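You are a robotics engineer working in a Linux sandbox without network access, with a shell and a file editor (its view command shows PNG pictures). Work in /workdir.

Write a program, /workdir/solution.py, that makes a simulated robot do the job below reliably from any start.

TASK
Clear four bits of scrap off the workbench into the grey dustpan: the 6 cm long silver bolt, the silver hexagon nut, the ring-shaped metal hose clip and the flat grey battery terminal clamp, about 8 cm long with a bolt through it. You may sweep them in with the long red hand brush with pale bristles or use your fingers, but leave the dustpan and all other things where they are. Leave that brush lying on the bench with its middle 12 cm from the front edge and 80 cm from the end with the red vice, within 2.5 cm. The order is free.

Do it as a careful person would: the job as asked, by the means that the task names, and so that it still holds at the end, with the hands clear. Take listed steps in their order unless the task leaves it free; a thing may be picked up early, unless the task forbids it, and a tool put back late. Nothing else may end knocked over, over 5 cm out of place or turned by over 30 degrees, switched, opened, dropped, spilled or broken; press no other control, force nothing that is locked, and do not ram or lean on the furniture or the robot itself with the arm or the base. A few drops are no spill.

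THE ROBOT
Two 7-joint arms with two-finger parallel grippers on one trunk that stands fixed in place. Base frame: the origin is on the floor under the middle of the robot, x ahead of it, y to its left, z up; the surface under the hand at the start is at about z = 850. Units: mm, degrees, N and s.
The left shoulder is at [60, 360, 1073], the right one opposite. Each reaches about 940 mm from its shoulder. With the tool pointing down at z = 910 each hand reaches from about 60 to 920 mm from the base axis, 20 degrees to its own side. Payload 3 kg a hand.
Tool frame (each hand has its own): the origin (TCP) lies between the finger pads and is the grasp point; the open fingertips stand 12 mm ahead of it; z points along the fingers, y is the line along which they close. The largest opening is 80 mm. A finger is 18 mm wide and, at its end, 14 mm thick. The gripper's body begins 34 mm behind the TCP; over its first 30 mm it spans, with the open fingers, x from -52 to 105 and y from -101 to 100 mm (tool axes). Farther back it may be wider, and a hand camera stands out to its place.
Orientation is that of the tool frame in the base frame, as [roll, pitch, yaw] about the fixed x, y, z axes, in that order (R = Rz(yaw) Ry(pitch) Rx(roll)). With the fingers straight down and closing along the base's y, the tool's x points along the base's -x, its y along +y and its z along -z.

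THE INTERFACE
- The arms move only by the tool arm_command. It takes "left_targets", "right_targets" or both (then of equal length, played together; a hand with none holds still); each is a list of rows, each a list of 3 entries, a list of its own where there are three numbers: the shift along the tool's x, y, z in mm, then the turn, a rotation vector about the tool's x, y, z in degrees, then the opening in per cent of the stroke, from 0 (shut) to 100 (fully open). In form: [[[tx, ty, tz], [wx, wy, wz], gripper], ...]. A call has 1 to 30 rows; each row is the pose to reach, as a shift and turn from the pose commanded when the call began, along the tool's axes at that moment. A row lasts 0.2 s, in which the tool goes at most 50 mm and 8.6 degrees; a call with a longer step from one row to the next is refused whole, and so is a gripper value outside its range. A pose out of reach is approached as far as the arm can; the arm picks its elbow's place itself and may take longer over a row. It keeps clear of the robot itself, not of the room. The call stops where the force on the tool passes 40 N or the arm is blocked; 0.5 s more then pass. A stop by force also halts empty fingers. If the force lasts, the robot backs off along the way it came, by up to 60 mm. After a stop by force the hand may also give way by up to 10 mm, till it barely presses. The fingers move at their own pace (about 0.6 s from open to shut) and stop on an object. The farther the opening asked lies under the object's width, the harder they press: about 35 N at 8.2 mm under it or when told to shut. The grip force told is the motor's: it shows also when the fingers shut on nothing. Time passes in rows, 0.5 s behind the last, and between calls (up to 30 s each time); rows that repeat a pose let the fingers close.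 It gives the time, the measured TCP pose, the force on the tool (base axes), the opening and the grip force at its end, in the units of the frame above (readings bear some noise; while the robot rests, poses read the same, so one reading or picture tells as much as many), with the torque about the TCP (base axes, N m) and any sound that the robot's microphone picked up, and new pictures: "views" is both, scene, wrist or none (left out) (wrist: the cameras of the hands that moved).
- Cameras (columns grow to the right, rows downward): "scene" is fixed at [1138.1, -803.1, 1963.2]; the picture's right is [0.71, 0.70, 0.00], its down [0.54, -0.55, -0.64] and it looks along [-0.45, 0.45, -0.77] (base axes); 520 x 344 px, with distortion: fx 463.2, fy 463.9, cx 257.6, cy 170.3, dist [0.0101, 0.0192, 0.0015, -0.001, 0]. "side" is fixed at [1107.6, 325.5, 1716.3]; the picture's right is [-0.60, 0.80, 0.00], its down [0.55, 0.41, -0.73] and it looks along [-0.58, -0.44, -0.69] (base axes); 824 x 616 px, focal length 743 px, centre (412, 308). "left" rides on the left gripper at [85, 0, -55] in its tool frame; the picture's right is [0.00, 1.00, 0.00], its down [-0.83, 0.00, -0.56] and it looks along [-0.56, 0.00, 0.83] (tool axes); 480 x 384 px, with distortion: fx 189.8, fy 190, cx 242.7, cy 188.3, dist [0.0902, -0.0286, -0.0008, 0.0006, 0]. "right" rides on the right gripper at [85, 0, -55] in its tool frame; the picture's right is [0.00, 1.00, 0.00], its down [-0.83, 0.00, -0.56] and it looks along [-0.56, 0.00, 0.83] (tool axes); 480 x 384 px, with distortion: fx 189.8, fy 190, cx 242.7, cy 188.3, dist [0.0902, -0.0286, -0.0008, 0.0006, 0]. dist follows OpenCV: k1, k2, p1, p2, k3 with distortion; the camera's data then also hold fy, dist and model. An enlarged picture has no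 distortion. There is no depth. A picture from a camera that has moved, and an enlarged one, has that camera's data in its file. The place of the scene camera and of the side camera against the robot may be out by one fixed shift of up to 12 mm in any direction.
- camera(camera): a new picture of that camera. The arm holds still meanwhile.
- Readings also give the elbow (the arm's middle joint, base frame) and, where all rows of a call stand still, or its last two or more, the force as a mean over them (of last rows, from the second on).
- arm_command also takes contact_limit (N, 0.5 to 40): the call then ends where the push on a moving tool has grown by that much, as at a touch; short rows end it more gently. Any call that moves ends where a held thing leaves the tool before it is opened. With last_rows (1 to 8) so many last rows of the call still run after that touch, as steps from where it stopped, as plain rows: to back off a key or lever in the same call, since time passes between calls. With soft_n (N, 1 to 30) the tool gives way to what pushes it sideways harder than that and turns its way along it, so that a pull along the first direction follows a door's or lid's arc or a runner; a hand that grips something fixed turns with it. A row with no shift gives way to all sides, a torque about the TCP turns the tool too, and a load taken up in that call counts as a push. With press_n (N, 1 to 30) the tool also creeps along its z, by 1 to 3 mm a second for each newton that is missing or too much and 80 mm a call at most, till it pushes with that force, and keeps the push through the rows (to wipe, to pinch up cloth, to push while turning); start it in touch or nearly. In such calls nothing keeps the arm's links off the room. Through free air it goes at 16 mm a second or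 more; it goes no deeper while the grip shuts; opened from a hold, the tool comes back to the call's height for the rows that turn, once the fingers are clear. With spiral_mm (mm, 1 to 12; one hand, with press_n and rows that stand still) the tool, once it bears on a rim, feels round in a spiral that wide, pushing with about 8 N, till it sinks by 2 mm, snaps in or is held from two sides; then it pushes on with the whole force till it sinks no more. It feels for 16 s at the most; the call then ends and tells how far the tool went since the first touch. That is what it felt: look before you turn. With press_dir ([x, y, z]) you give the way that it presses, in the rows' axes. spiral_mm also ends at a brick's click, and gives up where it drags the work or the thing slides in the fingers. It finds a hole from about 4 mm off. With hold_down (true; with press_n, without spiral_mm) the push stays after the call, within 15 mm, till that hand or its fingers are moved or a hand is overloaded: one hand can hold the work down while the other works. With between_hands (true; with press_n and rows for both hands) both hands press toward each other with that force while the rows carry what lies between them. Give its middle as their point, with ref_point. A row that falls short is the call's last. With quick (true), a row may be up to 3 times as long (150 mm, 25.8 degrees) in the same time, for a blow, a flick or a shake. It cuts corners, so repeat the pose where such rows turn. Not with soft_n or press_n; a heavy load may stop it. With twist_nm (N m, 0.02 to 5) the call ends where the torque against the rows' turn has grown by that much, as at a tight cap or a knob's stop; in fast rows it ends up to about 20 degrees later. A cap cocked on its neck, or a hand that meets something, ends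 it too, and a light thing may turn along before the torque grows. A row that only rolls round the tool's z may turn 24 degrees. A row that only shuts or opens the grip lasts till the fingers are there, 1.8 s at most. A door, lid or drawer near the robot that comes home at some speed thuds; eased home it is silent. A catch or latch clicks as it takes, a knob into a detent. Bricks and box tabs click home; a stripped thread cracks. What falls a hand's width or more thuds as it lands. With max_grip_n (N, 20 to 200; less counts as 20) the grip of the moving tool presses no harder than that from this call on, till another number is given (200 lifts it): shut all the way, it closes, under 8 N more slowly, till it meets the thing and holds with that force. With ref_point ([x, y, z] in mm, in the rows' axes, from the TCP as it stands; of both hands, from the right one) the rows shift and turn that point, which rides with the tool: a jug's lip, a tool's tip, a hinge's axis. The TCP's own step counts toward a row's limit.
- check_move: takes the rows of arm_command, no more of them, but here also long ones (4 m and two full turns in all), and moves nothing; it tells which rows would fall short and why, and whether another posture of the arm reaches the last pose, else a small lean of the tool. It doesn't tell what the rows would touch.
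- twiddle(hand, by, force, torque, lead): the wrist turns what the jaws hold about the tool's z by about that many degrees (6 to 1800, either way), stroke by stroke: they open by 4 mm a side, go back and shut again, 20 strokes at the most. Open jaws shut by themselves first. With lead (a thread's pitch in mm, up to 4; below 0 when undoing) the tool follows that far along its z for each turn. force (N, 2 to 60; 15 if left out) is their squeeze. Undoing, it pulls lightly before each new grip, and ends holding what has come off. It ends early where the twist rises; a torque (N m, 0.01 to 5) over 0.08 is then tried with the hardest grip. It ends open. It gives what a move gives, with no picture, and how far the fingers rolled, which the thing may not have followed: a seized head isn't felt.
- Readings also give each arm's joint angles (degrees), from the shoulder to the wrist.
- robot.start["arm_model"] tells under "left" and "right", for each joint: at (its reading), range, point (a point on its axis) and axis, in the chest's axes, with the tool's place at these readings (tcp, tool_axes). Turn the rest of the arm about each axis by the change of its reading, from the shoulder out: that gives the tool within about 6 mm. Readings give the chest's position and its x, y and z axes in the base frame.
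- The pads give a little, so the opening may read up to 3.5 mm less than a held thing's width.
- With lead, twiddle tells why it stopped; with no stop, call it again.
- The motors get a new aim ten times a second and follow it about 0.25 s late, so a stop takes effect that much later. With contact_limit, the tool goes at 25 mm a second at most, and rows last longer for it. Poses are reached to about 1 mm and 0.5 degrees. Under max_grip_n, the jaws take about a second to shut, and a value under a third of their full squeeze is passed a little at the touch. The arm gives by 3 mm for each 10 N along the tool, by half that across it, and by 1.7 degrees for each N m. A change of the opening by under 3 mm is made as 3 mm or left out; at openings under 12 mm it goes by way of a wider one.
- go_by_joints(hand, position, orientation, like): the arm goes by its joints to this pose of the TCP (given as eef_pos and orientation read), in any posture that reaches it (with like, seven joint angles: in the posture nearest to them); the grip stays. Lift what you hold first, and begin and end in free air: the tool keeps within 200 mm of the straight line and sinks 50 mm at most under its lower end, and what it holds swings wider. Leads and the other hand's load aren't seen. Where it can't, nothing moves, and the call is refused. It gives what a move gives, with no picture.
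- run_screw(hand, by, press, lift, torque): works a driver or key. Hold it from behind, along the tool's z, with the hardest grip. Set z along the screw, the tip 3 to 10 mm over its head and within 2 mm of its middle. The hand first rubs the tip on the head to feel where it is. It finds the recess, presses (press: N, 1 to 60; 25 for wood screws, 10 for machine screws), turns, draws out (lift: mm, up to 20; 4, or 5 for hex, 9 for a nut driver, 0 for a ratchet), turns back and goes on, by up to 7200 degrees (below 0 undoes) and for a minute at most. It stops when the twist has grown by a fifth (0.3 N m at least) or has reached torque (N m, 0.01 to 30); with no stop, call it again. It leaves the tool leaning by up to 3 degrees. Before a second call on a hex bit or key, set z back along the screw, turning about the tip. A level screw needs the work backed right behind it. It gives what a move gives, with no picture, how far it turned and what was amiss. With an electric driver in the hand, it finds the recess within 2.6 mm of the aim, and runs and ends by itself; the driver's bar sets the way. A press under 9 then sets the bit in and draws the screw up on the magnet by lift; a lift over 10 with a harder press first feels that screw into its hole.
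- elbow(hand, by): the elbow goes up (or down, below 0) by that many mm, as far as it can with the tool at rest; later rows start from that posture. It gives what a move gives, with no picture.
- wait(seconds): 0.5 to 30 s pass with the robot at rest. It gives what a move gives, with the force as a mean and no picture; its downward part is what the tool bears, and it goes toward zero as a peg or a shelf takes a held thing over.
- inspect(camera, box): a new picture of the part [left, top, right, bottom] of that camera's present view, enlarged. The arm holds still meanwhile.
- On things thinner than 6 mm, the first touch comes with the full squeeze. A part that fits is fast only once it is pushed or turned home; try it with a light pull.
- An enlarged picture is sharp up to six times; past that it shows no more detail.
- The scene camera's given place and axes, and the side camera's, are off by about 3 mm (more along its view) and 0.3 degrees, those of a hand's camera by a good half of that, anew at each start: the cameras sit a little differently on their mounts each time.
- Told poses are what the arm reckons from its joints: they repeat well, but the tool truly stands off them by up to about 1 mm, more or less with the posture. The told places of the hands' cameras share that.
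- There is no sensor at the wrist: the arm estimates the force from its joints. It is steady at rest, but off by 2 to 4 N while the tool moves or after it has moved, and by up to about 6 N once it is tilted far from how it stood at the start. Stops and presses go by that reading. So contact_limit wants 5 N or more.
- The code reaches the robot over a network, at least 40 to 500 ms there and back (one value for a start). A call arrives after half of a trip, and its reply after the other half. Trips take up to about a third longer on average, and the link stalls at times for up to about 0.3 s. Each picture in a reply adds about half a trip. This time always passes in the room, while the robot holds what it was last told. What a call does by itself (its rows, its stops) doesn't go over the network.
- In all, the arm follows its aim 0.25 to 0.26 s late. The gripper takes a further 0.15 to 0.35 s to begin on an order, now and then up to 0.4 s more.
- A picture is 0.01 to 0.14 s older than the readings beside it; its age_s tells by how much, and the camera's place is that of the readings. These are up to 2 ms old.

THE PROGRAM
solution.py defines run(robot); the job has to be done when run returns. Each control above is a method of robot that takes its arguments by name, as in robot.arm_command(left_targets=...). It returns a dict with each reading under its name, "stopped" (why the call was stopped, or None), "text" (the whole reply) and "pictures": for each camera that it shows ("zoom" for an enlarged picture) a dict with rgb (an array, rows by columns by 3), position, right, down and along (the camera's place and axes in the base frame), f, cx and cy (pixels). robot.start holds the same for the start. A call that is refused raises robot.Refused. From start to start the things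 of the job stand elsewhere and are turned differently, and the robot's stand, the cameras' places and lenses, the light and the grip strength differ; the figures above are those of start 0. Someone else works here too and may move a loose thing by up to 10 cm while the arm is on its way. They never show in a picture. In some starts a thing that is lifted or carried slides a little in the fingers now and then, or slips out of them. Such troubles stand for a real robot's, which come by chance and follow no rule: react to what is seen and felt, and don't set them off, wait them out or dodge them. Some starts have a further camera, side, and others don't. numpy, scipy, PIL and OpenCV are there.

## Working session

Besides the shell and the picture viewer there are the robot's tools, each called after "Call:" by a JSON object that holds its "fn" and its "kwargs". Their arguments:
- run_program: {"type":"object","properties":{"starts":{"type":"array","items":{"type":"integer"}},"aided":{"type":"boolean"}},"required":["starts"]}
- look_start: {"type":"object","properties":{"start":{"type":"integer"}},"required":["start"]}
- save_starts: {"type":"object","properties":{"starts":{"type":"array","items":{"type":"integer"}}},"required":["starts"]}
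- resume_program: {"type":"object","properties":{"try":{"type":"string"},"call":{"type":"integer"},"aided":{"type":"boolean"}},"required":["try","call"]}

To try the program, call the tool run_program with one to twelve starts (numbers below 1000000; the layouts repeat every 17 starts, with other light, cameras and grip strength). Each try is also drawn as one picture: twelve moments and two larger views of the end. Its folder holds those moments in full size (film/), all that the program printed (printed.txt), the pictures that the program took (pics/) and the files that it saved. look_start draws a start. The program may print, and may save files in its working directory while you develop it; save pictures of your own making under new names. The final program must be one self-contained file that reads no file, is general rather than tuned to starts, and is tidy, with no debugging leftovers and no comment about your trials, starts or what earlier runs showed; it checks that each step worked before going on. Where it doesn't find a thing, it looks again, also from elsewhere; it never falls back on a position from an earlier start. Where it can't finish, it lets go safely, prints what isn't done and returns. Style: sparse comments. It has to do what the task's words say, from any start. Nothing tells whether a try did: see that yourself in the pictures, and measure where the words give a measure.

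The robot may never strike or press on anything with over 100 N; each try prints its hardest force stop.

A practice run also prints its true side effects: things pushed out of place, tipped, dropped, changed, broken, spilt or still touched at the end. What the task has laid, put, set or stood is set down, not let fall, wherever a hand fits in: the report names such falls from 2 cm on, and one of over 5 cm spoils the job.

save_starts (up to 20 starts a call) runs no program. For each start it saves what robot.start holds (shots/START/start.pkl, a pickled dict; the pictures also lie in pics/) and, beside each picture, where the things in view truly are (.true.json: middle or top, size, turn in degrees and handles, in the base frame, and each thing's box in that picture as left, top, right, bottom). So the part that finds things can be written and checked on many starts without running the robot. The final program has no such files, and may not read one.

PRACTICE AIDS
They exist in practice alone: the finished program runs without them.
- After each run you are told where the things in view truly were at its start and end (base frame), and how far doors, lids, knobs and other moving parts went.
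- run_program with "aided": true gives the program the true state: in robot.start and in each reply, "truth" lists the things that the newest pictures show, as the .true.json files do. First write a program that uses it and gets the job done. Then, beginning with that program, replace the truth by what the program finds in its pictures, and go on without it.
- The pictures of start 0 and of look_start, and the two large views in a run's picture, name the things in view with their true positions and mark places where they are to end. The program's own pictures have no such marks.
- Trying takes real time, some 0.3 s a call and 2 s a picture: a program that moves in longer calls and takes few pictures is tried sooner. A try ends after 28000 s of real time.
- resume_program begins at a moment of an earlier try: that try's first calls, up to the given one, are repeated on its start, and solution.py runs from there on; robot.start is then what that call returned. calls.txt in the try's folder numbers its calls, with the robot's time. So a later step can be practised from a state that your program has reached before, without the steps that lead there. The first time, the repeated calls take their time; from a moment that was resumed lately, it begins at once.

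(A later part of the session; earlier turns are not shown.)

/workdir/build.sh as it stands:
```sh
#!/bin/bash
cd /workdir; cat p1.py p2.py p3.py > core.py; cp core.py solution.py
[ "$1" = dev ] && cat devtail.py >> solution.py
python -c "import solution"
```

```bash
cd /workdir && python rep.py 045; grep -v "^    [0-9]" runs/045_start21/log.txt | grep -v "look [0-9]* \[[-0-9, ]*\] [0-9]* clip 0\.[0-9]*$" | cut -c1-220 | head -150
```

```text
12 looks 74 clamp/r:9p15 DROP [  94 -147] h54 clamp/r:11p-15 bolt/r:4 DROP [140 -15] h24 clip/r:7 DROP [157 -16] h38 <47 bolt 0.91 MISS> nut/r:3 FAIL nut/r:3 DROP [92 43] h20 <57 bolt 0.99 MISS> SLIDE-bolt[138,-19] draw clip/r:22p15 brush/l:4 cpu 144
21 looks 231 clamp/r:8p15 slip DROP [71 20] h22 bolt/l:8 DROP [-150  -85] h29 bolt/r:6 clip/r:7 DROP [-34  71] h66 <30 clip 0.64 MISS> <31 clip 0.45 MISS> <74 clip 0.63 MISS> NOTFOUND ['hose clip'] nut/r:4 DROP [-34  82] h63 SLIDE-clamp[96,139] draw PANMOVED PANMOVED SLIDE-clamp[104,158] draw clamp/r:9 brush/l:3 <145 clip 0.65 MISS> <145 nut 1.00 MISS> <149 clip 0.65 MISS> <192 clip 0.79 MISS> NOTFOUND ['hose clip'] cpu 247
bench 412 [532 170]
 find ['dustpan', 'brush']
  look 1 [562, -250] 390 [dustpan 1.24 [558, -217] -90 e4.9] brush 0.49
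  look 2 [562, 250] 390 [brush 1.64 [475, 347] -90 e3.0]
 find ['nut', 'hose clip', 'bolt', 'battery terminal clamp']
  look 3 [592, -80] 340 nut 0.54 clip 0.38 bolt 0.13 clamp 0.60
  look 4 [472, -80] 340 nut 0.50 clip 0.34 bolt 0.15 clamp 0.37
  look 5 [712, -80] 340 nut 0.88 clip 0.51 bolt 0.61 clamp 0.81
  look 6 [727, -88] 250 nut 0.81
  look 7 [592, 80] 340 [nut 1.21 [585, 48] 37 e1.9] [clip 1.36 [533, 126] 11 e2.8] bolt 0.20 clamp 0.37
  look 8 [585, 48] 250 [nut 1.22 [585, 48] 38 e1.5]
  look 9 [472, 80] 340 [bolt 1.99 [448, 123] -8 e2.0] clamp 0.60
  look 10 [712, 80] 340 clamp 0.78
  look 11 [592, -240] 340 clamp 0.66
  look 12 [472, -240] 340 clamp 0.72
  look 13 [712, -240] 340 clamp 0.65
  look 14 [832, -80] 340 clamp 0.73
  look 15 [832, -240] 340 [clamp 1.45 [781, -261] -97 e3.0]
  relief 199
 find ['battery terminal clamp']
  look 19 [781, -261] 340 [clamp 1.42 [781, -261] -97 e3.0]
SHIFT battery terminal clamp cost 7.7 right (24, -2) 82 pitch 15 h 2.5 skew 0 [777.0, -285.0, 869.0, -105.0, 15.0] -> pan [48.0, -64.0] [498.0, -288.0, 870.0, -83.0, 15.0]
      TRUTH battery terminal clamp [783.0, -258.0, 853.0, -99.0, 867.0] -> [782.0, -258.0, 873.0, -99.0, 887.0] tilt 2
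      TRUTH battery terminal clamp [782.0, -258.0, 873.0, -99.0, 887.0] -> [698.0, -311.0, 844.0, -104.0, 866.0] tilt 12
DROP battery terminal clamp pan [71. 20.] height 22
 find ['dustpan']
  look 20 [558, -217] 390 [dustpan 1.23 [557, -217] -90 e5.6]
 find ['battery terminal clamp']
  look 21 [676, -263] 340 [clamp 1.61 [696, -313] -105 e3.2]
 find ['bolt']
  look 22 [448, 123] 340 [bolt 1.90 [448, 123] -9 e2.3]
SHIFT bolt cost 8.1 left (-6, 0) 90 pitch 0 h 1.5 skew 20 [442.0, 124.0, 864.0, 11.0, 0.0] -> pan [64.0, -64.0] [491.0, -275.0, 867.0, -75.0, 0.0]
      TRUTH bolt [446.0, 122.0, 850.0, -10.0, 867.0] -> [446.0, 125.0, 850.0, 10.0, 868.0] tilt 1
      TRUTH bolt [446.0, 125.0, 850.0, 10.0, 868.0] -> [446.0, 125.0, 867.0, 10.0, 885.0] tilt 1
      TRUTH bolt [446.0, 125.0, 867.0, 10.0, 885.0] -> [477.0, -68.0, 880.0, -23.0, 898.0] tilt 1
DROP bolt pan [-150.  -85.] height 29
      TRUTH bolt [477.0, -68.0, 880.0, -23.0, 898.0] -> [478.0, -68.0, 850.0, -23.0, 867.0] tilt 0
 find ['dustpan']
  look 23 [557, -217] 390 [dustpan 1.26 [557, -216] -90 e4.7]
 find ['bolt']
  look 24 [475, -72] 340 [bolt 1.85 [477, -73] -21 e4.8]
 find ['bolt']
  look 25 [477, -73] 340 [bolt 1.85 [477, -72] -21 e4.6]
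SHIFT bolt cost 5.5 right (-6, 0) 90 pitch 0 h 1.5 skew 0 [472.0, -70.0, 864.0, -21.0, 0.0] -> pan [64.0, -64.0] [492.0, -274.0, 867.0, -75.0, 0.0]
      TRUTH bolt [478.0, -68.0, 850.0, -23.0, 867.0] -> [476.0, -73.0, 850.0, -22.0, 867.0] tilt 0
      TRUTH bolt [476.0, -73.0, 850.0, -22.0, 867.0] -> [476.0, -72.0, 866.0, -22.0, 883.0] tilt 0
      TRUTH bolt [476.0, -72.0, 866.0, -22.0, 883.0] -> [492.0, -279.0, 869.0, -76.0, 887.0] tilt 1
      TRUTH bolt [492.0, -279.0, 869.0, -76.0, 887.0] -> [492.0, -279.0, 854.0, -76.0, 872.0] tilt 1
 find ['dustpan']
  look 26 [557, -216] 390 [dustpan 1.26 [557, -217] -90 e5.6]
 find ['bolt']
  look 27 [494, -280] 340 [bolt 1.86 [493, -283] -76 e4.0]
 find ['hose clip']
  look 28 [533, 126] 340 [clip 1.32 [533, 126] 12 e2.5] [nut 1.22 [585, 49] 38 e1.9]
SHIFT hose clip cost 7.2 right (0, 0) -15 pitch 0 h 1.5 skew 0 [533.0, 126.0, 864.0, 87.0, 0.0] -> pan [64.0, 64.0] [621.0, -281.0, 867.0, 45.0, 0.0]
      TRUTH hose clip [531.0, 124.0, 850.0, 13.0, 862.0] -> [533.0, 124.0, 850.0, 16.0, 862.0] tilt 0
      TRUTH hose clip [533.0, 124.0, 850.0, 16.0, 862.0] -> [533.0, 124.0, 866.0, 16.0, 879.0] tilt 0
      TRUTH hose clip [533.0, 124.0, 866.0, 16.0, 879.0] -> [628.0, -184.0, 914.0, -16.0, 929.0] tilt 3
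DROP hose clip pan [-34.  71.] height 66
      TRUTH hose clip [628.0, -184.0, 914.0, -16.0, 929.0] -> [621.0, -206.0, 853.0, -10.0, 903.0] tilt 92
 find ['dustpan']
  look 29 [557, -217] 390 [dustpan 1.26 [557, -216] -90 e4.7]
 find ['hose clip']
  look 30 [630, -182] 340 [clip 0.64 [617, -187] -107 e19.0 MISS]
  look 31 [592, -240] 340 [clip 0.45 [630, -183] -21F e25.3 MISS]
  look 32 [712, -240] 340 clip 0.50 [clamp 1.64 [696, -314] -105 e3.4]
  look 38 [472, -240] 340 clip 0.62 [bolt 1.71 [493, -284] -77 e4.7]
  look 50 [592, 80] 340 clip 0.19 [nut 1.21 [585, 49] 38 e2.2]
  look 74 [652, -160] 290 [clip 0.63 [657, -192] 86 e39.3 MISS]
  look 79 [652, -320] 290 clip 0.81 [clamp 1.62 [696, -314] -104 e3.1]
  look 81 [532, -320] 290 clip 0.53 [bolt 1.88 [493, -282] -76 e2.7]
  look 84 [532, 0] 290 clip 0.30 [nut 1.15 [583, 44] 38 e3.4]
 NOTFOUND ['hose clip']
 find ['nut']
  look 113 [585, 48] 340 [nut 1.21 [585, 49] 37 e2.0]
  look 114 [585, 49] 250 [nut 1.21 [585, 48] 38 e1.6]
SHIFT nut cost 3.8 right (0, 0) 90 pitch 0 h 1.5 skew 0 [585.0, 48.0, 864.0, 38.0, 0.0] -> pan [80.0, 80.0] [637.0, -296.0, 867.0, 0.0, 0.0]
      TRUTH nut [584.0, 47.0, 850.0, 158.0, 858.0] -> [584.0, 47.0, 863.0, 158.0, 871.0] tilt 1
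      TRUTH nut [584.0, 47.0, 863.0, 158.0, 871.0] -> [637.0, -183.0, 913.0, 134.0, 921.0] tilt 0
DROP nut pan [-34.  82.] height 63
      TRUTH nut [637.0, -183.0, 913.0, 134.0, 921.0] -> [638.0, -183.0, 853.0, 134.0, 861.0] tilt 0
 find ['dustpan']
  look 115 [557, -216] 390 [dustpan 1.25 [558, -217] -90 e5.5]
 find ['nut']
  look 116 [639, -182] 340 [nut 1.08 [637, -186] 13 e3.5]
  look 117 [637, -186] 250 [nut 1.13 [636, -186] 14 e3.4]
  relief 29
 find ['battery terminal clamp']
  look 121 [696, -314] 340 [clamp 1.67 [697, -314] -104 e2.9]
SLIDE battery terminal clamp pan [96.0, 139.0]
DRAW right [703.0, -312.0, 874.0, -90.0, 0.0] [-90.0, -156.0]
      TRUTH battery terminal clamp [698.0, -311.0, 844.0, -104.0, 866.0] -> [698.0, -314.0, 843.0, -108.0, 867.0] tilt 12
      TRUTH battery terminal clamp [698.0, -314.0, 843.0, -108.0, 867.0] -> [698.0, -319.0, 841.0, -111.0, 869.0] tilt 13
      TRUTH bolt [490.0, -279.0, 854.0, -77.0, 872.0] -> [485.0, -278.0, 854.0, -79.0, 872.0] tilt 0
      TRUTH nut [636.0, -185.0, 853.0, 133.0, 861.0] -> [634.0, -188.0, 853.0, 132.0, 861.0] tilt 0
      TRUTH hose clip [619.0, -207.0, 853.0, -11.0, 903.0] -> [616.0, -210.0, 853.0, -12.0, 903.0] tilt 92
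      TRUTH battery terminal clamp [698.0, -319.0, 841.0, -111.0, 869.0] -> [697.0, -323.0, 841.0, -118.0, 868.0] tilt 13
      TRUTH dustpan [557.0, -213.0, 850.0, -91.0, 914.0] -> [554.0, -214.0, 850.0, -92.0, 914.0] tilt 0
      TRUTH bolt [485.0, -278.0, 854.0, -79.0, 872.0] -> [481.0, -278.0, 854.0, -80.0, 872.0] tilt 0
      TRUTH battery terminal clamp [697.0, -323.0, 841.0, -118.0, 868.0] -> [697.0, -328.0, 841.0, -126.0, 868.0] tilt 12
      TRUTH bolt [481.0, -278.0, 854.0, -80.0, 872.0] -> [476.0, -277.0, 854.0, -81.0, 872.0] tilt 0
      TRUTH nut [632.0, -190.0, 853.0, 131.0, 861.0] -> [629.0, -193.0, 853.0, 129.0, 861.0] tilt 0
      TRUTH hose clip [614.0, -212.0, 853.0, -14.0, 903.0] -> [610.0, -214.0, 853.0, -15.0, 903.0] tilt 92
      TRUTH battery terminal clamp [697.0, -328.0, 841.0, -126.0, 868.0] -> [697.0, -335.0, 842.0, -134.0, 868.0] tilt 10
      TRUTH dustpan [552.0, -215.0, 850.0, -93.0, 914.0] -> [549.0, -216.0, 850.0, -95.0, 914.0] tilt 0
 find ['dustpan']
  look 122 [558, -217] 390 [dustpan 1.25 [547, -221] -95 e4.9]
 find ['battery terminal clamp']
  look 123 [667, -366] 340 [clamp 1.64 [696, -337] -133 e2.8]
  relief 52
 find ['battery terminal clamp']
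  look 127 [696, -337] 340 [clamp 1.63 [695, -338] -133 e3.4]
SLIDE battery terminal clamp pan [104.0, 158.0]
DRAW right [695.0, -336.0, 874.0, -45.0, 0.0] [-6.0, -70.0]
      TRUTH battery terminal clamp [697.0, -334.0, 843.0, -134.0, 867.0] -> [697.0, -342.0, 844.0, -138.0, 867.0] tilt 7
      TRUTH battery terminal clamp [697.0, -342.0, 844.0, -138.0, 867.0] -> [697.0, -352.0, 842.0, -142.0, 868.0] tilt 9
      TRUTH battery terminal clamp [697.0, -352.0, 842.0, -142.0, 868.0] -> [696.0, -361.0, 843.0, -145.0, 869.0] tilt 9
      TRUTH battery terminal clamp [696.0, -361.0, 843.0, -145.0, 869.0] -> [696.0, -369.0, 843.0, -151.0, 869.0] tilt 9
      TRUTH battery terminal clamp [696.0, -369.0, 843.0, -151.0, 869.0] -> [696.0, -375.0, 842.0, -156.0, 872.0] tilt 12
      TRUTH battery terminal clamp [696.0, -375.0, 842.0, -156.0, 872.0] -> [696.0, -384.0, 840.0, -160.0, 876.0] tilt 21
      TRUTH battery terminal clamp [696.0, -384.0, 840.0, -160.0, 876.0] -> [697.0, -384.0, 843.0, -161.0, 868.0] tilt 9
 find ['dustpan']
  look 128 [547, -221] 390 [dustpan 1.25 [546, -221] -95 e4.9]
 find ['battery terminal clamp']
  look 129 [689, -408] 340 [clamp 1.57 [696, -388] -160 e3.7]
  relief 63
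 find ['battery terminal clamp']
  look 133 [696, -388] 340 [clamp 1.59 [696, -388] -161 e3.8]
SHIFT battery terminal clamp cost 8.9 right (-1, -1) 82 pitch 0 h 2.5 skew 0 [696.0, -386.0, 864.0, 11.0, 0.0] -> pan [64.0, 64.0] [604.0, -289.0, 868.0, 47.0, 0.0]
      TRUTH battery terminal clamp [697.0, -384.0, 843.0, -161.0, 868.0] -> [698.0, -388.0, 843.0, -158.0, 868.0] tilt 8
      TRUTH battery terminal clamp [698.0, -388.0, 843.0, -158.0, 868.0] -> [698.0, -388.0, 861.0, -158.0, 886.0] tilt 8
      TRUTH battery terminal clamp [698.0, -388.0, 861.0, -158.0, 886.0] -> [606.0, -289.0, 865.0, -122.0, 890.0] tilt 8
      TRUTH battery terminal clamp [606.0, -289.0, 865.0, -122.0, 890.0] -> [606.0, -288.0, 850.0, -122.0, 874.0] tilt 8
      TRUTH battery terminal clamp [606.0, -288.0, 850.0, -122.0, 874.0] -> [606.0, -288.0, 858.0, -122.0, 882.0] tilt 8
      TRUTH battery terminal clamp [606.0, -288.0, 858.0, -122.0, 882.0] -> [606.0, -289.0, 850.0, -122.0, 873.0] tilt 7
      TRUTH battery terminal clamp [606.0, -289.0, 850.0, -122.0, 873.0] -> [607.0, -289.0, 854.0, -121.0, 867.0] tilt 0
 find ['dustpan']
  look 134 [546, -221] 390 [dustpan 1.26 [546, -221] -95 e4.9]
 find ['battery terminal clamp']
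  look 135 [605, -290] 340 [clamp 1.20 [607, -292] -120 e3.1]
  look 136 [607, -292] 250 [clamp 1.41 [607, -292] -121 e3.2]
 find ['nut']
  look 137 [636, -186] 340 [nut 1.06 [628, -197] 8 e4.1]
  look 138 [628, -197] 250 [nut 1.15 [628, -197] 10 e3.7]
 find ['brush']
  look 139 [475, 347] 390 [brush 1.64 [474, 348] -90 e1.7]
SHIFT brush cost 3.0 left (40, 0) 90 pitch 0 h 37 skew 0 [473.0, 308.0, 899.0, 90.0, 0.0] -> pan [-388.0, -49.0] [532.0, 130.0, 899.0, 90.0, 0.0]
      TRUTH brush [474.0, 347.0, 850.0, -90.0, 928.0] -> [474.0, 347.0, 857.0, -90.0, 936.0] tilt 1
      TRUTH brush [474.0, 347.0, 857.0, -90.0, 936.0] -> [532.0, 169.0, 858.0, -90.0, 936.0] tilt 0
      TRUTH brush [532.0, 169.0, 858.0, -90.0, 936.0] -> [532.0, 169.0, 850.0, -90.0, 929.0] tilt 0
```

View /workdir/runs/045_start21/film.png

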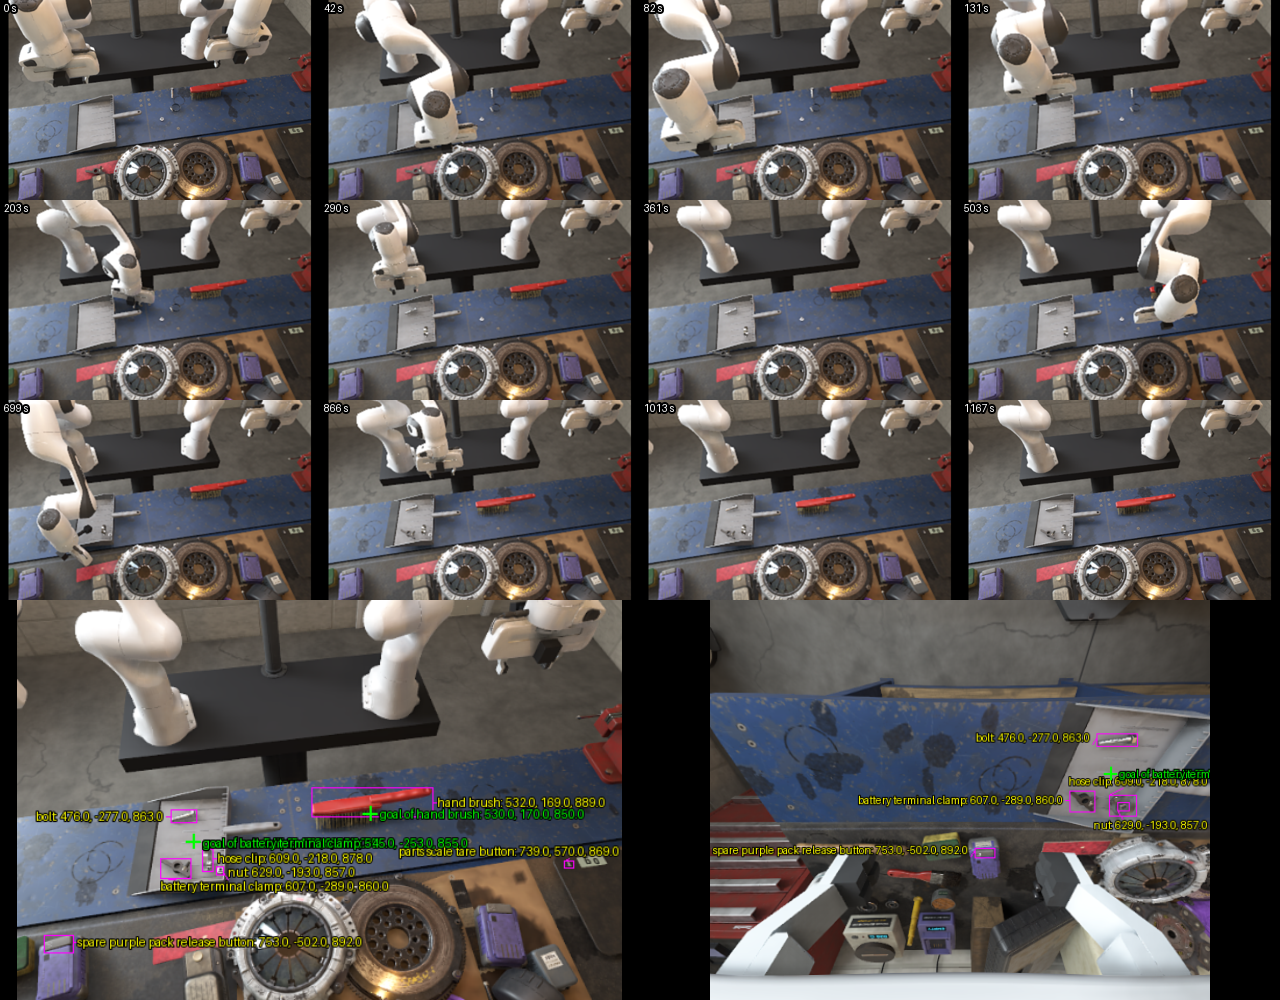

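```bash
cd /workdir && ./build.sh && cp solution.py old/final_v3.py && for i in 1 2 3; do cp p$i.py old/p${i}_v3.py; done; awk 'length>120{print FILENAME": "FNR": "length}' solution.py; python -m pyflakes solution.py 2>&1 | head; grep -n "truth\|open(\|print(" solution.py; wc solution.py
```

```text
python3.13: No module named pyflakes
407:def footprint(thing):
485:        return (footprint(thing) - pose[:3]) @ tool_axes(pose)
534:    back, across = ((footprint(thing)[:, :2] - thing.xy) @ turn(yaw)).T
740:                and self.over_pan(footprint(thing)[:, :2], (-60, 118 + slack), 140))
829:            room = obstacles.clearance(footprint(target))
836:            points = footprint(target)
849:                yield 12 + left / 60 + crowding(obstacles.clearance(footprint(target)) - 40, 30), target
873:            points = footprint(target)
954:        gaps = [brush.clearance(footprint(self.things[shape])) for shape in self.waiting() if shape in SCRAP]
1009:            print('A move was refused:', refusal)
1012:        print('Not done:', '; '.join(undone))
1014:        print('Done: the scrap is in the dustpan and the brush is at its place.')
 1014  6177 49043 solution.py
```

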